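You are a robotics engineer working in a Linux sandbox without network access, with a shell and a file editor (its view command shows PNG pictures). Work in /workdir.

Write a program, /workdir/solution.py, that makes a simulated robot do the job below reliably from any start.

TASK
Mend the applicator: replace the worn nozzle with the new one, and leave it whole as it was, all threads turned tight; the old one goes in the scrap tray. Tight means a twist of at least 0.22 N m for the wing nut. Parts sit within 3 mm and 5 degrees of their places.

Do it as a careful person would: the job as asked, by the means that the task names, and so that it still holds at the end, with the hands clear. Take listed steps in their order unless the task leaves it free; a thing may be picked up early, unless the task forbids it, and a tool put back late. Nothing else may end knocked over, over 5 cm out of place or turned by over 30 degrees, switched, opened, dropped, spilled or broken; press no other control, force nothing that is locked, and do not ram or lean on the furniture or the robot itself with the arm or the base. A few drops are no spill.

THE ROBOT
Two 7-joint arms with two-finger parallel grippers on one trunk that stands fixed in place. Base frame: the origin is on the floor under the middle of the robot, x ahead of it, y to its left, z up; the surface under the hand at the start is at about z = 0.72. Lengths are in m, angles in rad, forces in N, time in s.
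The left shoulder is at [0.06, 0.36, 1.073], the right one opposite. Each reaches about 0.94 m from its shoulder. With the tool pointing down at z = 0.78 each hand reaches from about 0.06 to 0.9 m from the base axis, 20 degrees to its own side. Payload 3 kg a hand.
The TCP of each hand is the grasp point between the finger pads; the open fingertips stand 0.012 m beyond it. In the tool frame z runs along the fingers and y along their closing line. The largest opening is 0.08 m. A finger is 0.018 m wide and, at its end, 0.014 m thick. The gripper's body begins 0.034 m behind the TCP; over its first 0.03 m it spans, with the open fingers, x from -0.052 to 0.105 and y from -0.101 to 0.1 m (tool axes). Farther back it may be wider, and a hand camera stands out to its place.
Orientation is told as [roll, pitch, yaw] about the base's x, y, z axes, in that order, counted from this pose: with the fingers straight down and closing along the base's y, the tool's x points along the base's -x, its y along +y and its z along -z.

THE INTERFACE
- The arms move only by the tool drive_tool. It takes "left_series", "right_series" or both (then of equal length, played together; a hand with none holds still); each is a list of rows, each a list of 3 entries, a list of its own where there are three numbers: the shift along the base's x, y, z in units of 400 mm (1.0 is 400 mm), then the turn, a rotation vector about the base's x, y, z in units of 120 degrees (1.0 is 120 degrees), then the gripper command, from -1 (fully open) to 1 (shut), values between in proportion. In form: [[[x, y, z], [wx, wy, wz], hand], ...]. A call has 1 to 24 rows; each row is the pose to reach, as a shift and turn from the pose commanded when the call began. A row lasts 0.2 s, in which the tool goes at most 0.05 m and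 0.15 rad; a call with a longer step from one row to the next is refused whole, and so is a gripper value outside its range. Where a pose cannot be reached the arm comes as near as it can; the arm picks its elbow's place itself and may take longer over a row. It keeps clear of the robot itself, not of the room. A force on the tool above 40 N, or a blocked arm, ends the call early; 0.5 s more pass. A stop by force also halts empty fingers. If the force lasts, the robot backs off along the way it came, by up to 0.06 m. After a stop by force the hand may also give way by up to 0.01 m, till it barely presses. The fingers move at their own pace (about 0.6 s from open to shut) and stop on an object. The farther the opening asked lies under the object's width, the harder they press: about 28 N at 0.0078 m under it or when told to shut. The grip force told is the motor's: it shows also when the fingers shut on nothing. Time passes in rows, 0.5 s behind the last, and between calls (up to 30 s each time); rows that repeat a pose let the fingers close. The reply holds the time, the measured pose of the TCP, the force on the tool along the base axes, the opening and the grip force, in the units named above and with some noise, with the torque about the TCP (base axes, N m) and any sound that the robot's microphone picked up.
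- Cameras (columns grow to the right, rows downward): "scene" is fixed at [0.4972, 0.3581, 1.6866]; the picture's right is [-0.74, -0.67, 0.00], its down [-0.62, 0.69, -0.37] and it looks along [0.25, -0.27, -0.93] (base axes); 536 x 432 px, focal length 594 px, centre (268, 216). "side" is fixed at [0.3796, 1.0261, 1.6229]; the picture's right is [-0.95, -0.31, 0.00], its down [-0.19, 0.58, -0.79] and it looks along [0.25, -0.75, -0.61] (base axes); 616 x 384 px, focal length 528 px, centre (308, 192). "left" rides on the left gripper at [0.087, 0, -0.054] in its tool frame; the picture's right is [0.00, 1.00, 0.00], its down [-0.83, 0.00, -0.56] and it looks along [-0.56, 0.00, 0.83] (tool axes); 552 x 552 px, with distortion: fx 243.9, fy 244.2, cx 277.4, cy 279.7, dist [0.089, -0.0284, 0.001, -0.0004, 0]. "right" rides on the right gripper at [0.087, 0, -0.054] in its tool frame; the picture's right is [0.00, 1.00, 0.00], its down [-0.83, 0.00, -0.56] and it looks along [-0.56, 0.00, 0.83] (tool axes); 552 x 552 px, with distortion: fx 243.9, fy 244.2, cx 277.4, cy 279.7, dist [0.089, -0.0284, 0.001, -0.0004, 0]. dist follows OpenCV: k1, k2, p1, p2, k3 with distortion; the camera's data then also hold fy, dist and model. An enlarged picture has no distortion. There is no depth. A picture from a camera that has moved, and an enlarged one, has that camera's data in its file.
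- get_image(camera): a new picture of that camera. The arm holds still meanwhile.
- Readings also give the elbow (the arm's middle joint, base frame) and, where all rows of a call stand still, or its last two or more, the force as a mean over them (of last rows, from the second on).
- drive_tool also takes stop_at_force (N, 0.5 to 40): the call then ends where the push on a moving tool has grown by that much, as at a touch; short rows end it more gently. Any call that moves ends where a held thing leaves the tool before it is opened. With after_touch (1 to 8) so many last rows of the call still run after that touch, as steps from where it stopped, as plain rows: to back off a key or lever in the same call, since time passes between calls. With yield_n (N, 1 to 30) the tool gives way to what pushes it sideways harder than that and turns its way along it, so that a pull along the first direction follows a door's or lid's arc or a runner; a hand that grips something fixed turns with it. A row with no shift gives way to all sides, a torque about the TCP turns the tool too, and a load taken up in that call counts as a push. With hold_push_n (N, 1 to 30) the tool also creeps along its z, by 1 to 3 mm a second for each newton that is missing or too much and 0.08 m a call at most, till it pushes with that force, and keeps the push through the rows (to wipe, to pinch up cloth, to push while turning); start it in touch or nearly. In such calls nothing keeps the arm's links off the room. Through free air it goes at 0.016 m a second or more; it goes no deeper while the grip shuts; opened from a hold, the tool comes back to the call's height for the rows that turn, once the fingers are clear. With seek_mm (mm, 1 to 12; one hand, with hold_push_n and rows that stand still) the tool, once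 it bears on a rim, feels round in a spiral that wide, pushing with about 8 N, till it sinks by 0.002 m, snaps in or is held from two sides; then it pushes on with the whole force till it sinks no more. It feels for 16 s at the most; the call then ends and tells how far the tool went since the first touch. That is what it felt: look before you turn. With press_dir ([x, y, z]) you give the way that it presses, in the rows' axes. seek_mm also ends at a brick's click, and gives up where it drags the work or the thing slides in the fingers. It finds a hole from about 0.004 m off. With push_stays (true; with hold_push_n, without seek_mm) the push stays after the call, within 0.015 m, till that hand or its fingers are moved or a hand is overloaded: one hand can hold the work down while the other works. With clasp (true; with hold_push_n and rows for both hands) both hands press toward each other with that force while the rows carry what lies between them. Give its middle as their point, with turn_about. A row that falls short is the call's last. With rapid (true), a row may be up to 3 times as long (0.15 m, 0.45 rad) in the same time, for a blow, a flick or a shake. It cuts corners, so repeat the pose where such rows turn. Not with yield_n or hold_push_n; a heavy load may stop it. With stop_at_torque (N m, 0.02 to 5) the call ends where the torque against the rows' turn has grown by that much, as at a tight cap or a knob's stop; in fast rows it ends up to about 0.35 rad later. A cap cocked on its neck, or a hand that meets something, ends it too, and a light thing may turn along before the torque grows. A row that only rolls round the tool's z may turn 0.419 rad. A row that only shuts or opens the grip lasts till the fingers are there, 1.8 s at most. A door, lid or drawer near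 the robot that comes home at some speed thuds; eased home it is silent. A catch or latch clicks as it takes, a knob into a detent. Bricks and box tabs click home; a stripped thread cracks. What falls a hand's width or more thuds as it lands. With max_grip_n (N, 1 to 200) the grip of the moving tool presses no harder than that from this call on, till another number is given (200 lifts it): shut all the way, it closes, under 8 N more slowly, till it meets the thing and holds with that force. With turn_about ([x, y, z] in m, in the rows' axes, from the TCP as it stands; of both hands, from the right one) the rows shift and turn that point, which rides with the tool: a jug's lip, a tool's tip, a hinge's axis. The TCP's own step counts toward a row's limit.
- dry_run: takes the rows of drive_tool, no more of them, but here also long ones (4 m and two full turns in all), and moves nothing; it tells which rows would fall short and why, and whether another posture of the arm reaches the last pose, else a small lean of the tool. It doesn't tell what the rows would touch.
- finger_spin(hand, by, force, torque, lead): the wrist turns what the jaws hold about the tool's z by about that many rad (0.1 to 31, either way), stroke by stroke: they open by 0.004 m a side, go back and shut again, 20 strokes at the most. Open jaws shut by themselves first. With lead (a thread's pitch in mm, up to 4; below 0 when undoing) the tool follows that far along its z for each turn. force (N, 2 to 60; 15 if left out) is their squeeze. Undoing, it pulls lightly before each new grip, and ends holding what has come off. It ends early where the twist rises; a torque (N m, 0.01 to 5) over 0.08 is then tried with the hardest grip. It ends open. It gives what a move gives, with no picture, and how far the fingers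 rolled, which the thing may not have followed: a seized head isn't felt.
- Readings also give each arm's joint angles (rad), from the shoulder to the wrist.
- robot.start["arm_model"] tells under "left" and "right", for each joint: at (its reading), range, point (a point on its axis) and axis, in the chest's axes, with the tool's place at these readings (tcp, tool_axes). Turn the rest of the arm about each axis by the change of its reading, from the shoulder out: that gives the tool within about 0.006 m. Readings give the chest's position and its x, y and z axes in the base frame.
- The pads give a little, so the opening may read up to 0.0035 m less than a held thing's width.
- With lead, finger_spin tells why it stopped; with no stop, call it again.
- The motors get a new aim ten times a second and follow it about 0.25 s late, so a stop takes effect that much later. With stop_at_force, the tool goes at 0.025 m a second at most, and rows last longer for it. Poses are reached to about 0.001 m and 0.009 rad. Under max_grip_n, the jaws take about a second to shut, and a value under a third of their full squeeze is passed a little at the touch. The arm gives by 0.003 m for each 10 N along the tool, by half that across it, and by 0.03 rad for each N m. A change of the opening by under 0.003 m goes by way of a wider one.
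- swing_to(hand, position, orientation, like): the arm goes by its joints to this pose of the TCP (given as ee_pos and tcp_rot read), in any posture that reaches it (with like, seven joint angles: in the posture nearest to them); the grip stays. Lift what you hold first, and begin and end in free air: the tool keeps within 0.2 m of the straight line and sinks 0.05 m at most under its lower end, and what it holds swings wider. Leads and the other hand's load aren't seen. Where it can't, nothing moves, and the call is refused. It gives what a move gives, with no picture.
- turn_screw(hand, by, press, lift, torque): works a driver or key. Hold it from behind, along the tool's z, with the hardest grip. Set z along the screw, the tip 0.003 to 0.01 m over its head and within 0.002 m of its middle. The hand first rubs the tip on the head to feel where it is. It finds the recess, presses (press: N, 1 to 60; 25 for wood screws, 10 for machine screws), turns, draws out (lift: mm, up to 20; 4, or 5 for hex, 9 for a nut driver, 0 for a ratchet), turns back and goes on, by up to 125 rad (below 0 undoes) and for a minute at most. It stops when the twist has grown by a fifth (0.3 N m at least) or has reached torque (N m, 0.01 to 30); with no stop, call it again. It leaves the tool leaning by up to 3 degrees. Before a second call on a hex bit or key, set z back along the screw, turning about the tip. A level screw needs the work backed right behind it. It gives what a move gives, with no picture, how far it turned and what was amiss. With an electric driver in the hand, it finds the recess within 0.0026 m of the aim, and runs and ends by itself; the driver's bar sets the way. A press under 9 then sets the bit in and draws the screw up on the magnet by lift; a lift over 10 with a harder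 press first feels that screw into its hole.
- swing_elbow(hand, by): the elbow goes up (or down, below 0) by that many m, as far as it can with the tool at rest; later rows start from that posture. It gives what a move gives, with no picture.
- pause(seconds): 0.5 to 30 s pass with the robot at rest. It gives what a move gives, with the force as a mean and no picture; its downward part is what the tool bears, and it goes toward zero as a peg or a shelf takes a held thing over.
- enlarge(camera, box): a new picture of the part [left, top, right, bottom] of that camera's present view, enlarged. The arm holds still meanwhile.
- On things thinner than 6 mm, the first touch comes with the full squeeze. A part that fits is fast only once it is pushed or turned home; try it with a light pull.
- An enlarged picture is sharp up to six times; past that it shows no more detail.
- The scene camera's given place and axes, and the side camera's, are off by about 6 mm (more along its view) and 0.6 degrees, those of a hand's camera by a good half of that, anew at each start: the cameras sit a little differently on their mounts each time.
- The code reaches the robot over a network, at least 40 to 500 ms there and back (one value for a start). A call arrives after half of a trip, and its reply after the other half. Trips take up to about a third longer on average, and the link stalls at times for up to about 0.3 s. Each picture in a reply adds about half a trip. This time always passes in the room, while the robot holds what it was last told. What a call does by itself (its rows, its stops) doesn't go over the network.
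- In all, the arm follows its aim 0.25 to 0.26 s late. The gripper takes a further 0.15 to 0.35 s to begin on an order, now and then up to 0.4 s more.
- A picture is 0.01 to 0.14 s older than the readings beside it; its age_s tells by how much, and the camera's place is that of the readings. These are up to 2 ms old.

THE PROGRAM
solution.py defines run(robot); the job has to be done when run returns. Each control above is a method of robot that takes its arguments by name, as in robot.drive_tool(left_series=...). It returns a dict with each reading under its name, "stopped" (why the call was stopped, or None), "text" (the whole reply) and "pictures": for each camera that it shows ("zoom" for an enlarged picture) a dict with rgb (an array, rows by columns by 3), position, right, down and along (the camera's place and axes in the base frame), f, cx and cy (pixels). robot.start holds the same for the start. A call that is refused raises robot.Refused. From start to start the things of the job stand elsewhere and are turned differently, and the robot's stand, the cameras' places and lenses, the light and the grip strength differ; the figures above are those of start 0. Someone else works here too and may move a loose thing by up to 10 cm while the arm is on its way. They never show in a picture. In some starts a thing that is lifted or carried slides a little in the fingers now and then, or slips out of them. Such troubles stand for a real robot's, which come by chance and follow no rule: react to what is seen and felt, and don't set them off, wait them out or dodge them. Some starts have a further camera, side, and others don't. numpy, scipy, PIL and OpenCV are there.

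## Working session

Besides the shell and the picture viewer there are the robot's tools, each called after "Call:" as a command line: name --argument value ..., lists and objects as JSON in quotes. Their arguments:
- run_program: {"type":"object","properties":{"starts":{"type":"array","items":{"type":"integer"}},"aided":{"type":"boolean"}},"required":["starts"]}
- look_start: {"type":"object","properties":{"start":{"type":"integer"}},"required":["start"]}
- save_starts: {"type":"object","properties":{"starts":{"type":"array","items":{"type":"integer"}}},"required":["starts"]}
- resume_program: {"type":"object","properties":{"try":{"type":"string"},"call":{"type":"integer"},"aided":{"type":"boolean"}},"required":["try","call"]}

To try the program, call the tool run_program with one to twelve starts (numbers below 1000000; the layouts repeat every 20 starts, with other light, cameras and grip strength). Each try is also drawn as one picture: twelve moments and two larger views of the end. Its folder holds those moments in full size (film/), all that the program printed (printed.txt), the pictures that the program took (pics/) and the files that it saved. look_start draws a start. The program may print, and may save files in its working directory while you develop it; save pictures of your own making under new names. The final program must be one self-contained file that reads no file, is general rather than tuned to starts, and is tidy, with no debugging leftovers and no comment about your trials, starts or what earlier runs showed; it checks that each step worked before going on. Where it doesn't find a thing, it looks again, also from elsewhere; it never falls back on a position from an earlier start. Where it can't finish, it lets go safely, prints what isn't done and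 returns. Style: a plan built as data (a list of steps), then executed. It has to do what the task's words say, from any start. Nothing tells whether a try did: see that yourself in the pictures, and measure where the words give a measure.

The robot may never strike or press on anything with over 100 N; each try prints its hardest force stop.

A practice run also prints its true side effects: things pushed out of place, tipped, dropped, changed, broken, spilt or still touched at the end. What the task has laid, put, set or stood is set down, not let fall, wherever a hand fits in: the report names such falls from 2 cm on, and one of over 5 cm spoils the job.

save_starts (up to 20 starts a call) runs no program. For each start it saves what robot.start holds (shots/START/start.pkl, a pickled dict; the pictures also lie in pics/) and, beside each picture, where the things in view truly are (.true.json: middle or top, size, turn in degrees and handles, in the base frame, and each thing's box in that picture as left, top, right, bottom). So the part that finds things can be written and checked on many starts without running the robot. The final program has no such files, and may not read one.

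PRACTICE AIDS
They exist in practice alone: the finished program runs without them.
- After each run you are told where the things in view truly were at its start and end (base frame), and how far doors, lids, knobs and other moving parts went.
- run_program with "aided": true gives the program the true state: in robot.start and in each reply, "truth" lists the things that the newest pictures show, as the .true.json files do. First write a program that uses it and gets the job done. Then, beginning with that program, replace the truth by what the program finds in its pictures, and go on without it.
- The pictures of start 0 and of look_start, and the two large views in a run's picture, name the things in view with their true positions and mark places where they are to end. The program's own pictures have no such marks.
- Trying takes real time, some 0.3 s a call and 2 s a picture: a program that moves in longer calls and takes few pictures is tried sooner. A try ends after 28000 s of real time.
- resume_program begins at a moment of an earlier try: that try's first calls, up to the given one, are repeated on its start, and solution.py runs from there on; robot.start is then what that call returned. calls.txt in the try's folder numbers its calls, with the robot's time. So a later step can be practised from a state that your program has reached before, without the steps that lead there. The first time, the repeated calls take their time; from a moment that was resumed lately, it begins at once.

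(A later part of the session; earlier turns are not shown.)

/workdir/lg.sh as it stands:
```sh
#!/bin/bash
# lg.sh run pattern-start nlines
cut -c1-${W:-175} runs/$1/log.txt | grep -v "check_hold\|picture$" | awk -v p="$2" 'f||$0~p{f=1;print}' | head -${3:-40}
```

```bash
cd /workdir; W=250 ./lg.sh 022_start7 "INJECT" 75
```

```text
[68 165s] INJECT DROP left nut 3 18
[69 171s]   drive 22  [0.6001, 0.0699, 0.8095] [0.0, -0.004, 0.785] F [-0.3, -0.5, 1.0] T 0.02 w 0.0 ["left joints allow a turn about the tool's z of: [5.585, -1.396]"]
[70 172s]   drive 1  [0.6001, 0.07, 0.8095] [0.0, -0.004, 0.784] F [0.0, -0.2, 0.9] T -0.02 w 0.0341 ["left joints allow a turn about the tool's z of: [5.585, -1.396]"]
[71 175s]   drive 9 {'stop_at_force': 15} [0.6005, 0.0702, 0.8498] [0.002, -0.004, 0.784] F [-0.7, 0.1, -0.3] T 0.03 w 0.0341 ["left joints allow a turn about the tool's z of: [5.585, -1.396]"]
[72 176s]   drive 2  [0.6005, 0.0696, 0.9103] [0.0, -0.003, 0.785] F [-0.4, -0.6, -0.3] T -0.01 w 0.0341 ["left joints allow a turn about the tool's z of: [5.585, -1.396]"]
[73 178s]   drive 7  [0.5822, 0.038, 0.91] [0.005, 0.0, 1.056] F [0.3, -0.7, -0.9] T -0.01 w 0.0798 ["left joints allow a turn about the tool's z of: [5.76, -1.047]"]
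[75 182s]   drive 16  [0.567, 0.0838, 0.9106] [0.002, 0.004, -0.393] F [-0.4, 0.7, -0.5] T -0.04 w 0.0798 ["left joints allow a turn about the tool's z of: [3.84, -2.618]"]
[77 186s]   drive 16  [0.6093, 0.1048, 0.9102] [-0.004, 0.0, -1.84] F [0.2, 0.0, -0.2] T 0.04 w 0.0798 ["left joints allow a turn about the tool's z of: [2.793, -4.014]"]
[79 190s]   drive 16  [0.6355, 0.0648, 0.9103] [-0.004, 0.0, 2.991] F [0.0, -0.8, 0.5] T 0.04 w 0.0798 ["left joints allow a turn about the tool's z of: [1.396, -5.411]"]
[80 190s] sightings left nut 6.9s [(0.46, [0.506, 0.154, 0.729], 90), (0.46, [0.507, -0.032, 0.723], 90), (0.43, [0.509, -0.034, 0.739], 90), (0.43, [0.507, -0.033, 0.721], 129), (0.42, [0.471, 0.091, 0.729], 90)]
[81 200s]   drive 9  [0.505, 0.1547, 0.7895] [-0.002, 0.004, 3.049] F [-0.3, -0.1, 0.2] T 0.01 w 0.0798 ["left joints allow a turn about the tool's z of: [1.571, -5.585]"]
[83 204s]   drive 16  [0.506, 0.153, 0.7879] [0.002, -0.003, -1.784] F [0.2, 0.6, 0.0] T 0.01 w 0.0798 ["left joints allow a turn about the tool's z of: [3.142, -4.189]"]
[85 208s]   drive 16  [0.5065, 0.153, 0.7877] [0.003, 0.005, -0.332] F [-0.6, -0.6, 0.0] T 0.0 w 0.0798 ["left joints allow a turn about the tool's z of: [4.538, -2.793]"]
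[87 213s]   drive 16  [0.5063, 0.1545, 0.7882] [-0.003, -0.002, 1.115] F [0.0, -0.5, 0.3] T -0.05 w 0.0798 ["left joints allow a turn about the tool's z of: [5.934, -1.222]"]
[88 213s] sightings left nut 9.5s [(0.48, [0.505, 0.149, 0.72], 90), (0.48, [0.503, 0.148, 0.721], 90), (0.47, [0.503, 0.148, 0.722], 62), (0.47, [0.503, 0.161, 0.715], 90), (0.47, [0.506, 0.155, 0.72], 90)]
[88 213s] examine False left nut at [0.5058 0.154  0.7292] yaw -179.7 lean 90.0 | err [-218.2  -41.   -83.8] true yaw -86.0 tilt 0   
[89 224s]   drive 4  [0.5068, 0.1547, 0.91] [-0.003, -0.002, 1.115] F [0.0, -0.5, -0.4] T 0.02 w 0.0798 ["left joints allow a turn about the tool's z of: [5.061, -1.222]"]
[90 227s]   drive 10  [0.5065, -0.0332, 0.7922] [0.007, -0.002, 0.831] F [0.2, -0.6, -0.6] T 0.01 w 0.0798 ["left joints allow a turn about the tool's z of: [5.76, -1.047]"]
[92 231s]   drive 16  [0.5064, -0.0323, 0.7911] [0.005, -0.002, -0.618] F [0.1, 0.4, 0.2] T -0.04 w 0.0798 ["left joints allow a turn about the tool's z of: [4.363, -2.618]"]
[94 235s]   drive 16  [0.5068, -0.0314, 0.792] [-0.002, 0.004, -2.068] F [-0.4, 0.3, -0.5] T -0.02 w 0.0798 ["left joints allow a turn about the tool's z of: [2.967, -4.014]"]
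[96 239s]   drive 16  [0.5081, -0.0318, 0.7913] [-0.002, 0.0, 2.766] F [-0.4, 0.4, 0.9] T 0.0 w 0.0798 ["left joints allow a turn about the tool's z of: [1.396, -5.411]"]
[97 239s] sightings left nut 9.3s [(0.5, [0.501, -0.025, 0.719], 90), (0.5, [0.501, -0.025, 0.719], 90), (0.48, [0.501, -0.028, 0.718], 72), (0.48, [0.503, -0.028, 0.723], 121), (0.48, [0.499, -0.04, 0.711], 90)]
[97 239s] examine False left nut at [ 0.5071 -0.032   0.7233] yaw 91.8 lean 90.0 | err [-227.9 -126.   -89.7] true yaw -90.0 tilt 0   
[98 250s]   drive 3  [0.5067, -0.0326, 0.9093] [0.0, 0.002, 2.768] F [0.8, -0.3, -0.2] T 0.0 w 0.0798 ["left joints allow a turn about the tool's z of: [1.396, -5.411]"]
[99 252s]   drive 8  [0.4688, 0.0928, 0.7887] [0.002, 0.003, 2.902] F [0.2, -0.2, 0.6] T 0.0 w 0.0798 ["left joints allow a turn about the tool's z of: [1.571, -5.585]"]
[101 256s]   drive 16  [0.4713, 0.09, 0.7885] [-0.002, -0.005, -1.934] F [-0.3, -0.2, -0.7] T 0.0 w 0.0798 ["left joints allow a turn about the tool's z of: [2.967, -4.189]"]
[103 260s]   drive 16  [0.4721, 0.0908, 0.7879] [-0.002, 0.002, -0.477] F [0.8, -0.2, 0.4] T -0.02 w 0.0798 ["left joints allow a turn about the tool's z of: [4.538, -2.793]"]
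[105 265s]   drive 16  [0.4711, 0.0911, 0.788] [0.003, 0.0, 0.97] F [-1.0, 0.8, 0.0] T -0.01 w 0.0798 ["left joints allow a turn about the tool's z of: [5.934, -1.222]"]
[106 265s] sightings left nut 8.5s [(0.52, [0.42, 0.117, 0.802], 90), (0.5, [0.422, 0.117, 0.8], 86), (0.48, [0.482, 0.09, 0.733], 90), (0.47, [0.487, 0.088, 0.733], 180), (0.47, [0.454, 0.101, 0.763], 90)]
[106 265s] examine False left nut at [0.471  0.091  0.7292] yaw -90.4 lean 90.0 | err [-264.    -3.   -83.8] true yaw -90.0 tilt 0   
[107 274s]   drive 4  [0.4707, 0.0914, 0.9101] [0.003, 0.0, 0.97] F [-0.6, -0.6, 0.3] T 0.0 w 0.0798 ["left joints allow a turn about the tool's z of: [5.061, -1.222]"]
[108 277s]   drive 8  [0.4729, 0.1341, 0.7883] [0.001, 0.002, 1.042] F [-0.1, 0.5, 0.8] T -0.03 w 0.0798 ["left joints allow a turn about the tool's z of: [5.934, -1.222]"]
[110 281s]   drive 16  [0.4731, 0.1315, 0.7882] [0.0, 0.0, -0.403] F [0.7, 0.0, -0.2] T 0.05 w 0.0798 ["left joints allow a turn about the tool's z of: [4.538, -2.793]"]
[112 285s]   drive 16  [0.4727, 0.1317, 0.7886] [-0.005, 0.0, -1.854] F [0.2, -0.2, -0.2] T 0.0 w 0.0798 ["left joints allow a turn about the tool's z of: [3.142, -4.189]"]
[114 289s]   drive 16  [0.4721, 0.133, 0.7883] [0.002, -0.003, 2.983] F [0.2, 0.6, -0.6] T 0.04 w 0.0798 ["left joints allow a turn about the tool's z of: [1.571, -5.585]"]
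[115 289s] sightings left nut 7.2s [(0.52, [0.402, 0.165, 0.807], 79), (0.48, [0.503, 0.122, 0.72], 90), (0.47, [0.503, 0.124, 0.72], 63), (0.46, [0.489, 0.136, 0.733], 180), (0.46, [0.391, 0.152, 0.731], 90)]
[115 289s] examine False left nut at [0.4724 0.1326 0.7292] yaw 87.9 lean 90.0 | err [-251.6  -62.4  -83.8] true yaw -86.0 tilt 0   
[116 298s]   drive 4  [0.4711, 0.1322, 0.9093] [0.002, -0.003, 2.983] F [0.7, -0.1, -0.2] T 0.02 w 0.0798 ["left joints allow a turn about the tool's z of: [0.873, -4.712]"]
[117 300s]   drive 7  [0.4913, 0.1573, 0.8138] [0.0, -0.002, 3.037] F [-0.8, -0.4, -1.0] T -0.02 w 0.0798 ["left joints allow a turn about the tool's z of: [1.571, -5.585]"]
[119 304s]   drive 16  [0.4855, 0.1652, 0.8135] [-0.001, -0.002, -1.791] F [-0.1, -0.1, -0.6] T -0.01 w 0.0798 ["left joints allow a turn about the tool's z of: [2.967, -4.189]"]
[121 308s]   drive 16  [0.4774, 0.1605, 0.8126] [0.0, 0.002, -0.344] F [-0.2, 0.3, 1.0] T 0.01 w 0.0798 ["left joints allow a turn about the tool's z of: [4.538, -2.793]"]
[123 312s]   drive 16  [0.481, 0.1521, 0.8125] [0.0, 0.002, 1.107] F [0.0, 0.4, 0.9] T 0.02 w 0.0798 ["left joints allow a turn about the tool's z of: [5.934, -1.222]"]
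[124 312s] sightings left nut 10.0s [(0.47, [0.495, 0.157, 0.729], 90), (0.46, [0.493, 0.159, 0.731], 90), (0.45, [0.498, 0.158, 0.729], 90), (0.45, [0.5, 0.157, 0.73], 90), (0.45, [0.498, 0.154, 0.726], 90)]
[124 312s] examine False left nut at [0.484 0.158 0.754] yaw -180.0 lean 90.0 | err [-240.  -37.  -59.] true yaw -86.0 tilt 0   
[125 324s]   drive 3  [0.4807, 0.1519, 0.9106] [0.0, 0.0, 1.105] F [-0.2, -0.8, -0.4] T 0.0 w 0.0798 ["left joints allow a turn about the tool's z of: [5.061, -0.524]"]
[126 327s]   drive 12  [0.6355, -0.0505, 0.9098] [0.002, 0.0, 0.983] F [0.0, 0.1, 0.1] T -0.01 w 0.0798 ["left joints allow a turn about the tool's z of: [5.411, -0.873]"]
[128 331s]   drive 16  [0.6232, -0.0032, 0.9102] [0.0, 0.004, -0.47] F [-0.1, 0.0, -0.1] T 0.01 w 0.0798 ["left joints allow a turn about the tool's z of: [4.189, -2.443]"]
[130 335s]   drive 16  [0.6679, 0.0139, 0.9104] [0.0, 0.0, -1.916] F [-0.6, 0.5, -0.4] T 0.01 w 0.0798 ["left joints allow a turn about the tool's z of: [2.618, -3.84]"]
[132 339s]   drive 16  [0.6902, -0.0282, 0.9105] [-0.003, 0.002, 2.915] F [0.9, -0.2, 0.0] T -0.01 w 0.0798 ["left joints allow a turn about the tool's z of: [1.047, -5.236]"]
[133 339s] sightings left nut 16.9s [(0.63, [0.479, 0.08, 0.909], 90), (0.51, [0.481, 0.067, 0.891], 83), (0.51, [0.505, 0.068, 0.731], 90), (0.49, [0.509, 0.084, 0.733], 0), (0.48, [0.512, 0.078, 0.733], 180)]
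[134 359s]   drive 10  [0.5315, 0.0681, 0.9698] [0.004, -0.002, 2.896] F [-0.3, 0.9, -0.3] T 0.0 w 0.0798 ["left joints allow a turn about the tool's z of: [0.873, -4.887]"]
[136 363s]   drive 16  [0.4981, 0.1311, 0.9695] [0.005, 0.0, -1.939] F [-0.1, -0.6, 0.1] T 0.03 w 0.0798 ["left joints allow a turn about the tool's z of: [2.094, -3.491]"]
[138 367s]   drive 16  [0.4317, 0.1061, 0.9704] [-0.007, 0.0, -0.49] F [0.1, 0.6, 0.2] T 0.01 w 0.0798 ["left joints allow a turn about the tool's z of: [3.665, -2.094]"]
[140 372s]   drive 16  [0.4478, 0.0364, 0.9701] [0.0, 0.003, 0.963] F [1.0, 0.2, -0.8] T 0.01 w 0.0798 ["left joints allow a turn about the tool's z of: [5.236, -0.349]"]
[141 372s] sightings left nut 8.4s [(0.4, [0.493, 0.088, 0.736], 143), (0.38, [0.501, 0.092, 0.733], 180), (0.37, [0.504, 0.072, 0.729], 90), (0.37, [0.497, 0.084, 0.733], 0), (0.31, [0.492, 0.081, 0.914], 90)]
[141 372s] examine False left nut at [0.4786 0.0803 0.9095] yaw -3.2 lean 90.0 | err [-256.4  -13.7   96.5] true yaw -90.0 tilt 0   
[142 382s]   drive 5  [0.4525, 0.0273, 0.9541] [0.0, 0.003, 0.946] F [-0.4, 0.6, -0.4] T 0.0 w 0.0798 ["left joints allow a turn about the tool's z of: [5.236, -0.349]"]
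[144 386s]   drive 16  [0.4382, 0.0903, 0.9535] [-0.002, -0.005, -0.51] F [-0.1, -0.1, -0.8] T 0.02 w 0.0798 ["left joints allow a turn about the tool's z of: [3.665, -1.92]"]
[146 390s]   drive 16  [0.4997, 0.113, 0.9526] [0.004, 0.0, -1.957] F [0.0, 0.6, 0.1] T 0.01 w 0.0798 ["left joints allow a turn about the tool's z of: [2.094, -3.491]"]
[148 394s]   drive 16  [0.5289, 0.0543, 0.9537] [0.0, 0.0, 2.874] F [-0.6, 0.5, -0.1] T -0.01 w 0.0798 ["left joints allow a turn about the tool's z of: [0.873, -4.887]"]
[149 394s] sightings left nut 7.4s [(0.4, [0.5, 0.042, 0.733], 180), (0.39, [0.505, 0.061, 0.729], 90), (0.37, [0.505, 0.067, 0.733], 90), (0.33, [0.508, 0.059, 0.733], 0), (0.33, [0.509, 0.068, 0.733], 180)]
[149 394s] examine False left nut at [0.4813 0.067  0.8911] yaw 16.4 lean 82.8 | err [-253.7  -27.    78.1] true yaw -90.0 tilt 0   
[150 404s]   drive 8  [0.5048, 0.0673, 0.7912] [0.0, -0.002, 2.901] F [0.0, -0.4, 0.9] T 0.01 w 0.0798 ["left joints allow a turn about the tool's z of: [1.571, -5.585]"]
[152 408s]   drive 16  [0.5054, 0.0683, 0.7917] [-0.002, -0.004, -1.927] F [0.1, 0.0, -0.5] T 0.01 w 0.0798 ["left joints allow a turn about the tool's z of: [2.967, -4.189]"]
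[154 412s]   drive 16  [0.5045, 0.068, 0.7919] [0.0, 0.0, -0.483] F [0.2, -0.1, 0.5] T -0.04 w 0.0798 ["left joints allow a turn about the tool's z of: [4.538, -2.618]"]
[156 417s]   drive 16  [0.5046, 0.0673, 0.7918] [-0.002, 0.002, 0.969] F [0.7, -0.3, -0.7] T 0.02 w 0.0798 ["left joints allow a turn about the tool's z of: [5.934, -1.222]"]
[157 417s] sightings left nut 8.7s [(0.5, [0.501, 0.07, 0.719], 90), (0.48, [0.503, 0.07, 0.723], 121), (0.47, [0.503, 0.067, 0.714], 90), (0.47, [0.503, 0.066, 0.716], 118), (0.47, [0.503, 0.066, 0.722], 60)]
[157 417s] examine False left nut at [0.5049 0.0678 0.7309] yaw 2.4 lean 90.0 | err [-230.1  -26.2  -82.1] true yaw -90.0 tilt 0   
[158 427s]   drive 3  [0.5048, 0.0671, 0.9096] [-0.002, 0.002, 0.969] F [0.2, -0.1, -0.8] T 0.01 w 0.0798 ["left joints allow a turn about the tool's z of: [5.236, -1.222]"]
[159 430s]   drive 11  [0.6494, 0.2356, 0.9101] [-0.002, 0.0, 1.398] F [0.5, -1.2, 0.1] T -0.01 w 0.0798 ["left joints allow a turn about the tool's z of: [5.236, -1.047]"]
[161 434s]   drive 16  [0.6198, 0.2721, 0.9107] [0.0, 0.0, -0.047] F [0.0, -0.3, 0.4] T -0.02 w 0.0798 ["left joints allow a turn about the tool's z of: [3.665, -2.618]"]
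[163 438s]   drive 16  [0.6528, 0.3066, 0.91] [0.004, -0.003, -1.497] F [0.3, 0.9, 0.6] T -0.02 w 0.0798 ["left joints allow a turn about the tool's z of: [2.269, -4.014]"]
[165 442s]   drive 16  [0.6917, 0.2774, 0.9105] [-0.002, 0.0, -2.946] F [0.2, -0.4, -0.1] T 0.03 w 0.0798 ["left joints allow a turn about the tool's z of: [0.873, -5.411]"]
[166 442s] sightings left nut 25.1s [(0.64, [0.482, 0.146, 0.886], 90), (0.54, [0.485, 0.154, 0.864], 89), (0.5, [0.506, 0.09, 0.729], 90), (0.5, [0.506, 0.148, 0.729], 90), (0.48, [0.506, 0.14, 0.729], 90)]
[167 472s]   drive 11  [0.5281, 0.14, 0.9452] [0.002, -0.002, 3.011] F [0.7, -0.4, 0.2] T -0.03 w 0.0798 ["left joints allow a turn about the tool's z of: [0.698, -4.887]"]
```

```bash
cd /workdir && W=250 ./lg.sh 022_start18 "INJECT" 400 | grep -v "drive 1[0-9] .* w 0.0[78]" | head -70; grep -B3 -m2 "TROUBLE a move" runs/022_start18/log.txt | cut -c1-330
```

```text
[71 164s] INJECT DROP left nut 11 16
[72 168s]   drive 20  [0.6193, 0.2592, 0.7711] [0.0, -0.002, 0.002] F [0.0, -0.7, 0.9] T 0.01 w 0.0 ["left joints allow a turn about the tool's z of: [4.538, -2.618]"]
[73 170s]   drive 1  [0.6193, 0.2592, 0.7711] [0.0, -0.002, 0.002] F [0.8, 0.2, 0.5] T 0.0 w 0.0341 ["left joints allow a turn about the tool's z of: [4.538, -2.618]"]
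[74 172s]   drive 9 {'stop_at_force': 15} [0.6203, 0.26, 0.8114] [0.0, -0.002, 0.002] F [0.5, -0.4, 0.2] T 0.02 w 0.0341 ["left joints allow a turn about the tool's z of: [4.538, -2.618]"]
[75 173s]   drive 3  [0.6209, 0.2594, 0.9096] [0.0, -0.003, 0.0] F [0.7, -0.2, -0.1] T -0.01 w 0.0341 ["left joints allow a turn about the tool's z of: [3.84, -2.443]"]
[83 188s] sightings left nut 7.6s [(0.55, [0.484, 0.229, 0.874], 90), (0.53, [0.484, 0.272, 0.869], 45), (0.53, [0.493, 0.23, 0.881], 90), (0.52, [0.484, 0.274, 0.86], 90), (0.52, [0.485, 0.27, 0.862], 56)]
[84 199s]   drive 8  [0.5265, 0.2293, 0.9347] [0.001, 0.003, -3.104] F [1.2, 0.2, 0.8] T 0.02 w 0.0801 ["left joints allow a turn about the tool's z of: [0.698, -4.887]"]
[91 211s] sightings left nut 8.5s [(0.42, [0.497, 0.216, 0.731], 90), (0.38, [0.502, 0.246, 0.733], 90), (0.38, [0.504, 0.216, 0.734], 90), (0.34, [0.491, 0.244, 0.868], 90), (0.34, [0.507, 0.247, 0.733], 180)]
[91 211s] examine False left nut at [0.4839 0.2286 0.8738] yaw -90.1 lean 90.0 | err [-150.1  -29.4  140.8] true yaw -11.0 tilt 0   
[92 221s]   drive 6  [0.4743, 0.2289, 0.933] [0.0, 0.004, 1.344] F [-0.3, -0.1, -0.2] T -0.04 w 0.0801 ["left joints allow a turn about the tool's z of: [5.236, -0.524]"]
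[99 233s] sightings left nut 8.4s [(0.4, [0.501, 0.268, 0.729], 90), (0.4, [0.502, 0.284, 0.729], 90), (0.4, [0.501, 0.258, 0.729], 90), (0.37, [0.503, 0.26, 0.738], 90), (0.37, [0.506, 0.264, 0.736], 153)]
[99 233s] examine False left nut at [0.4841 0.2721 0.8691] yaw 4.4 lean 44.6 | err [-149.9   14.1  136.1] true yaw -11.0 tilt 0   
[100 243s]   drive 8  [0.51, 0.2269, 0.8076] [-0.001, 0.001, -3.091] F [0.8, -0.2, 0.3] T 0.0 w 0.0801 ["left joints allow a turn about the tool's z of: [1.571, -5.585]"]
[107 255s] sightings left nut 12.4s [(0.38, [0.505, 0.227, 0.722], 49), (0.37, [0.506, 0.228, 0.724], 90), (0.37, [0.507, 0.231, 0.739], 90), (0.37, [0.505, 0.227, 0.725], 43), (0.36, [0.507, 0.228, 0.714], 0)]
[107 255s] examine False left nut at [0.5053 0.2265 0.7388] yaw -86.9 lean 90.0 | err [-128.7  -31.5    5.8] true yaw -11.0 tilt 0   
[108 268s]   drive 3  [0.5052, 0.2219, 0.9096] [-0.004, -0.001, 1.257] F [0.2, 0.4, -0.2] T 0.0 w 0.0801 ["left joints allow a turn about the tool's z of: [5.061, -1.222]"]
[109 270s]   drive 7  [0.493, 0.2003, 0.7896] [0.004, 0.0, 1.201] F [-0.1, 0.2, 0.0] T 0.0 w 0.0801 ["left joints allow a turn about the tool's z of: [5.934, -1.222]"]
[116 282s] sightings left nut 9.6s [(0.44, [0.494, 0.205, 0.72], 90), (0.43, [0.494, 0.209, 0.729], 90), (0.43, [0.497, 0.209, 0.713], 180), (0.42, [0.498, 0.211, 0.717], 0), (0.42, [0.496, 0.209, 0.721], 90)]
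[116 282s] examine False left nut at [0.4951 0.2001 0.7293] yaw -82.7 lean 90.0 | err [-138.9  -57.9   -3.7] true yaw -11.0 tilt 0   
[117 292s]   drive 4  [0.4943, 0.2001, 0.9097] [0.0, 0.004, 3.133] F [-0.2, 0.6, -0.1] T -0.02 w 0.0801 ["left joints allow a turn about the tool's z of: [0.698, -4.712]"]
[118 295s]   drive 8  [0.5002, 0.268, 0.7874] [0.002, -0.004, -3.011] F [-0.1, -0.8, -0.1] T 0.01 w 0.0801 ["left joints allow a turn about the tool's z of: [1.571, -5.76]"]
[125 306s] sightings left nut 11.9s [(0.41, [0.502, 0.266, 0.723], 150), (0.41, [0.5, 0.276, 0.733], 90), (0.4, [0.503, 0.265, 0.723], 28), (0.39, [0.503, 0.279, 0.739], 90), (0.39, [0.501, 0.274, 0.732], 90)]
[125 306s] examine False left nut at [0.5014 0.2682 0.7293] yaw -75.7 lean 90.0 | err [-132.6   10.2   -3.7] true yaw -11.0 tilt 0   
[126 319s]   drive 4  [0.502, 0.2688, 0.9102] [-0.002, -0.002, 1.346] F [0.3, 0.1, 0.4] T 0.02 w 0.0801 ["left joints allow a turn about the tool's z of: [5.061, -1.222]"]
[127 321s]   drive 7  [0.4817, 0.1839, 0.8609] [0.0, 0.002, 1.199] F [0.3, 0.5, -0.4] T 0.0 w 0.0801 ["left joints allow a turn about the tool's z of: [5.236, -1.222]"]
[134 333s] sightings left nut 7.6s [(0.39, [0.5, 0.202, 0.733], 90), (0.37, [0.504, 0.196, 0.737], 90), (0.34, [0.506, 0.212, 0.733], 180), (0.32, [0.507, 0.209, 0.733], 0), (0.32, [0.499, 0.192, 0.795], 90)]
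[134 333s] examine False left nut at [0.4892 0.2036 0.8007] yaw -62.6 lean 85.0 | err [-144.8  -54.4   67.7] true yaw -11.0 tilt 0   
[135 341s]   drive 2  [0.5118, 0.2047, 0.9106] [0.002, -0.001, 3.135] F [-1.3, -0.5, -0.1] T 0.02 w 0.0801 ["left joints allow a turn about the tool's z of: [0.698, -4.887]"]
[136 343s]   drive 7  [0.5035, 0.2753, 0.8585] [-0.003, -0.001, -3.005] F [0.2, -0.2, -1.0] T 0.0 w 0.0801 ["left joints allow a turn about the tool's z of: [0.698, -5.585]"]
[143 355s] sightings left nut 10.1s [(0.55, [0.463, 0.213, 0.867], 157), (0.52, [0.46, 0.208, 0.87], 180), (0.44, [0.489, 0.279, 0.729], 90), (0.44, [0.474, 0.212, 0.733], 180), (0.43, [0.496, 0.284, 0.729], 90)]
[143 355s] examine False left nut at [0.4839 0.2721 0.7961] yaw 90.0 lean 0.0 | err [-150.1   14.1   63.1] true yaw -11.0 tilt 0   
[144 366s]   drive 2  [0.4797, 0.2509, 0.9099] [0.004, 0.0, 1.344] F [-0.2, -0.2, 0.5] T -0.01 w 0.0801 ["left joints allow a turn about the tool's z of: [6.109, -0.349]"]
[152 381s] sightings left nut 21.6s [(0.56, [0.492, 0.228, 0.887], 0), (0.53, [0.493, 0.227, 0.883], 18), (0.51, [0.492, 0.216, 0.861], 90), (0.48, [0.506, 0.203, 0.731], 90), (0.47, [0.506, 0.162, 0.729], 90)]
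[160 418s] sightings left nut 8.7s [(0.39, [0.504, 0.171, 0.726], 141), (0.38, [0.505, 0.17, 0.727], 157), (0.38, [0.506, 0.17, 0.719], 0), (0.38, [0.505, 0.17, 0.719], 0), (0.37, [0.506, 0.167, 0.727], 43)]
[160 418s] examine False left nut at [0.5059 0.1616 0.7292] yaw 52.9 lean 90.0 | err [-128.1  -96.4   -3.8] true yaw -11.0 tilt 0   
[161 429s]   drive 4  [0.506, 0.1619, 0.9085] [0.0, -0.002, 1.127] F [0.0, -0.3, -0.6] T -0.01 w 0.0801 ["left joints allow a turn about the tool's z of: [5.061, -1.222]"]
[162 431s]   drive 7  [0.5031, 0.1392, 0.7894] [0.0, -0.002, 1.089] F [-0.4, 0.6, 0.2] T 0.03 w 0.0801 ["left joints allow a turn about the tool's z of: [5.934, -1.222]"]
[169 442s] sightings left nut 8.8s [(0.38, [0.502, 0.143, 0.723], 90), (0.36, [0.502, 0.142, 0.723], 90), (0.36, [0.504, 0.142, 0.719], 118), (0.35, [0.505, 0.138, 0.735], 90), (0.34, [0.506, 0.137, 0.731], 90)]
[169 442s] examine False left nut at [0.5044 0.1384 0.7296] yaw 120.4 lean 90.0 | err [-129.6 -119.6   -3.4] true yaw -11.0 tilt 0   
[170 453s]   drive 4  [0.5024, 0.1392, 0.9119] [0.0, 0.002, 3.021] F [-0.5, -0.5, 0.5] T 0.03 w 0.0801 ["left joints allow a turn about the tool's z of: [0.873, -4.887]"]
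[171 455s]   drive 7  [0.5294, 0.2053, 0.9033] [0.0, 0.0, -3.14] F [-1.3, -0.3, 0.2] T 0.05 w 0.0801 ["left joints allow a turn about the tool's z of: [0.873, -4.887]"]
[178 466s] sightings left nut 6.7s [(0.42, [0.504, 0.206, 0.729], 90), (0.38, [0.504, 0.209, 0.738], 153), (0.37, [0.505, 0.204, 0.729], 90), (0.36, [0.506, 0.208, 0.733], 0), (0.3, [0.499, 0.204, 0.852], 90)]
[178 466s] examine False left nut at [0.4948 0.2059 0.8414] yaw 8.6 lean 83.2 | err [-139.2  -52.1  108.4] true yaw -11.0 tilt 0   
[186 488s] sightings left nut 33.0s [(0.49, [0.504, 0.265, 0.729], 90), (0.48, [0.501, 0.198, 0.729], 90), (0.47, [0.494, 0.219, 0.805], 90), (0.47, [0.503, 0.263, 0.729], 90), (0.47, [0.493, 0.267, 0.818], 90)]
[194 532s] sightings left nut 12.0s [(0.38, [0.501, 0.275, 0.729], 90), (0.37, [0.499, 0.271, 0.735], 90), (0.34, [0.491, 0.271, 0.827], 34), (0.34, [0.491, 0.263, 0.839], 161), (0.33, [0.501, 0.268, 0.729], 90)]
[194 532s] examine False left nut at [0.4931 0.2667 0.8183] yaw -0.8 lean 90.0 | err [-140.9    8.7   85.3] true yaw -11.0 tilt 0   
[195 545s]   drive 1  [0.4873, 0.2401, 0.9103] [0.002, 0.0, 1.337] F [-0.2, -0.3, -0.3] T 0.01 w 0.0801 ["left joints allow a turn about the tool's z of: [5.236, -0.349]"]
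[203 561s] sightings left nut 28.3s [(0.49, [0.504, 0.265, 0.729], 90), (0.48, [0.506, 0.26, 0.729], 90), (0.47, [0.497, 0.267, 0.816], 90), (0.47, [0.508, 0.262, 0.739], 90), (0.47, [0.493, 0.267, 0.818], 90)]
[211 606s] sightings left nut 45.5s [(0.54, [0.483, 0.285, 0.881], 90), (0.52, [0.483, 0.286, 0.881], 134), (0.51, [0.483, 0.288, 0.888], 164), (0.49, [0.489, 0.298, 0.848], 90), (0.49, [0.483, 0.289, 0.883], 177)]
[219 651s] sightings left nut 8.7s [(0.42, [0.473, 0.304, 0.734], 90), (0.4, [0.482, 0.307, 0.732], 90), (0.37, [0.484, 0.298, 0.73], 90), (0.35, [0.48, 0.294, 0.882], 90), (0.35, [0.481, 0.297, 0.881], 90)]
[219 651s] examine False left nut at [0.4828 0.2879 0.8876] yaw -178.7 lean 163.9 | err [-151.2   29.9  154.6] true yaw -11.0 tilt 0   
[220 661s]   drive 5  [0.5251, 0.3057, 0.9138] [0.002, -0.002, -2.95] F [0.1, -0.1, 0.1] T 0.0 w 0.0801 ["left joints allow a turn about the tool's z of: [0.698, -4.887]"]
[227 673s] sightings left nut 8.6s [(0.41, [0.5, 0.302, 0.731], 90), (0.4, [0.499, 0.297, 0.735], 90), (0.39, [0.503, 0.297, 0.739], 90), (0.38, [0.482, 0.299, 0.863], 108), (0.38, [0.482, 0.299, 0.859], 90)]
[227 673s] examine False left nut at [0.4891 0.298  0.8484] yaw 94.8 lean 90.0 | err [-144.9   40.   115.4] true yaw -11.0 tilt 0   
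[228 684s]   drive 8  [0.5044, 0.2916, 0.7884] [0.002, 0.004, 1.396] F [-0.1, 0.0, 0.1] T 0.0 w 0.0801 ["left joints allow a turn about the tool's z of: [5.934, -1.396]"]
[235 696s] sightings left nut 11.4s [(0.45, [0.5, 0.285, 0.711], 90), (0.42, [0.496, 0.286, 0.735], 90), (0.41, [0.503, 0.288, 0.725], 149), (0.41, [0.503, 0.285, 0.725], 27), (0.4, [0.503, 0.288, 0.725], 149)]
[235 696s] examine False left nut at [0.5042 0.2901 0.7293] yaw -4.2 lean 90.0 | err [-129.8   32.1   -3.7] true yaw -11.0 tilt 0   
[236 708s]   drive 4  [0.5039, 0.2907, 0.9098] [-0.001, 0.004, -2.956] F [0.1, -0.1, -0.9] T 0.02 w 0.0801 ["left joints allow a turn about the tool's z of: [1.571, -4.712]"]
[237 710s]   drive 5  [0.5155, 0.2927, 0.867] [-0.002, 0.0, -2.965] F [0.0, -1.0, 0.1] T -0.01 w 0.0801 ["left joints allow a turn about the tool's z of: [1.571, -4.712]"]
[244 722s] sightings left nut 10.4s [(0.41, [0.5, 0.288, 0.738], 90), (0.4, [0.498, 0.287, 0.735], 90), (0.38, [0.488, 0.293, 0.816], 90), (0.37, [0.488, 0.281, 0.824], 90), (0.37, [0.503, 0.302, 0.733], 180)]
[244 722s] examine False left nut at [0.4939 0.2878 0.807 ] yaw 0.5 lean 90.0 | err [-140.1   29.8   74. ] true yaw -11.0 tilt 0   
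[245 733s]   drive 2  [0.4886, 0.2658, 0.9107] [0.001, -0.002, 1.386] F [0.2, 0.4, -0.4] T 0.01 w 0.0801 ["left joints allow a turn about the tool's z of: [5.236, -0.524]"]
[246 734s]   drive 4  [0.4862, 0.2657, 0.8891] [0.002, -0.003, 1.394] F [-0.1, 0.1, -0.2] T -0.02 w 0.0801 ["left joints allow a turn about the tool's z of: [5.236, -0.349]"]
[253 746s] sightings left nut 11.4s [(0.41, [0.5, 0.3, 0.729], 90), (0.4, [0.498, 0.295, 0.735], 90), (0.39, [0.5, 0.295, 0.734], 90), (0.38, [0.484, 0.296, 0.845], 90), (0.36, [0.504, 0.293, 0.733], 0)]
[253 746s] examine False left nut at [0.4922 0.2949 0.8288] yaw -1.0 lean 90.0 | err [-141.8   36.9   95.8] true yaw -11.0 tilt 0   
[254 758s]   drive 1  [0.522, 0.3007, 0.9093] [-0.003, 0.002, -2.95] F [0.2, -0.4, 0.2] T 0.0 w 0.0801 ["left joints allow a turn about the tool's z of: [0.873, -4.887]"]
[254 758s] search TROUBLE the left nut is nowhere to be seen
[255 759s]   drive 1  [0.5218, 0.3004, 0.9095] [-0.005, 0.002, -2.95] F [-0.1, 1.2, 0.8] T 0.03 w 0.0801 ["left joints allow a turn about the tool's z of: [0.873, -4.887]"]
[256 761s]   drive 9 {'stop_at_force': 15} [0.5211, 0.3006, 0.9508] [-0.003, 0.002, -2.95] F [0.4, 0.4, -1.1] T 0.0 w 0.0801 ["left joints allow a turn about the tool's z of: [0.698, -5.585]"]
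[257 764s]   drive 8  [0.6538, 0.2637, 0.9108] [0.0, 0.005, -2.976] F [0.5, 0.4, 0.0] T 0.0 w 0.0801 ["left joints allow a turn about the tool's z of: [1.396, -5.411]"]
[349 1055s]   drive 3  [0.4989, 0.1997, 0.9102] [-0.003, 0.003, 1.203] F [-0.9, -0.1, -0.1] T -0.02 w 0.0801 ["left joints allow a turn about the tool's z of: [5.934, -0.349]"]
[349 1055s] check_hold     
[350 1057s]   drive 10  [0.5036, 0.0413, 0.8348] [0.002, 0.005, 0.934] F [-0.3, -0.3, 0.3] T 0.0 w 0.0801 ['left hand out of reach, approached as far as the arm can: row 7 (row 7: joint 1, 7 at its end (1 is at the shoulder); short by 0.011 m and 0.017 rad)', "left joints allow a turn about the tool's z of: [5.934, 0.0]"]
[350 1057s] examine TROUBLE a move was stopped (the hand fell short of its aim)
[350 1057s] search TROUBLE a move was stopped (the hand fell short of its aim)
```

```bash
cd /workdir && ls && wc -l src/*.py && cat build.sh lg.sh brief.sh ed.py exp/drops.py exp/skip.py exp/r.py
```

```text
brief.sh
build.sh
e1.py
ed.py
exp
exp1.py
exp2.py
exp3.py
exp4.py
exp5.py
exp6.py
exp7.py
exp8.py
lg.sh
lib_dev.py
m.png
mos.py
pics
pix.pkl
pixn.pkl
runs
shots
solution.py
src
src_v1
start0
t1.py
t2.py
t3.py
t4.py
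t5.py
t6.py
t7.py
t8.py
t9.py
tcal.py
tdim.py
tmap.py
tv.py
view
  209 src/a_head.py
  311 src/b_vision.py
  126 src/c_bench.py
  145 src/d_arm.py
  428 src/e_job.py
  417 src/f_steps.py
  115 src/z_dev.py
 1751 total
#!/bin/bash
cd /workdir
if [ "$1" = dev ]; then cat src/[a-z]_*.py $2 > solution.py; else cat src/[a-y]_*.py > solution.py; fi
python -c "import ast;ast.parse(open('solution.py').read())" && wc -l solution.py
#!/bin/bash
# lg.sh run pattern-start nlines
cut -c1-${W:-175} runs/$1/log.txt | grep -v "check_hold\|picture$" | awk -v p="$2" 'f||$0~p{f=1;print}' | head -${3:-40}
#!/bin/bash
# brief.sh run : troubles, moves, slides, seeks
for r in "$@"; do echo "## $r $(tail -1 runs/$r/log.txt | cut -c1-14)"; grep "TROUBLE\|MOVED\|passed its limit\|seek_mm\|False.*agree\|spot\|left the\|thud\|crack\|sound\|heard" runs/$r/log.txt | cut -c1-${W:-210}
grep "check_hold\|check_grip" runs/$r/log.txt | python3 -c "
import sys,re
for l in sys.stdin:
    m=re.search(r'lean ([\d.]+) \| err \[([^]]*)\] true yaw \S+ tilt (\d+)',l)
    if m and (max(abs(float(x)) for x in m.group(2).split())>2.5 or abs(float(m.group(1))-int(m.group(3)))>3): print('SLID?',l[:170].rstrip())
"; done
A,B,C,D,E_,F,Z=['src/'+x for x in ('a_head.py','b_vision.py','c_bench.py','d_arm.py','e_job.py','f_steps.py','z_dev.py')]
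def sub(f,a,b):
    s=open(f).read(); assert s.count(a)==1,(f,s.count(a),a); open(f,'w').write(s.replace(a,b))
def span(f,a,z,b):
    s=open(f).read(); assert s.count(a)==1,(f,s.count(a),a); i=s.index(a); j=s.index(z,i+len(a)); open(f,'w').write(s[:i]+b+s[j:])
SKIP=('run the','tighten','try the','inspect')
_done={}
def DROPS(spy,k):
    """drop each step's part once, at a random row of its first long carry"""
    rows=k['left_series']; key=spy.step
    if len(k)>1 or len(rows)<7 or rows[0][2]<0.9 or _done.get(key): return None
    rng=np.random.default_rng(int(abs(spy.start['right_ee_pos'][0])*1e4)+spy.n)
    _done[key]=1
    if rng.random()>PROB: return None
    return int(rng.integers(1,max(len(rows)-3,2)))
PROB=0.6
SKIP=('run the','tighten','try the','inspect')
RESUME='017_start12/state071'
def EXPERIMENT(job):
    a=job.arm; a.aim=a.at; job.held=None
    print(job.robot.start['text'])
    g=a.aim_for(pose((0.6093,0.2489,0.737),3.011,0.61),0.043)
    a.move(g.raised(0.055))
    print(job.robot.r.dry_run(left_series=[[[0,0,-0.055/0.4],[0,0,0],0]])['text'])
    a.move(g,step=0.005,stop_at_force=5); print(a.stopped,a.at)
    r=job.robot.r.drive_tool(left_series=[[[0,0,-0.005/0.4],[0,0,0],0]]); print(r['text'])
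```

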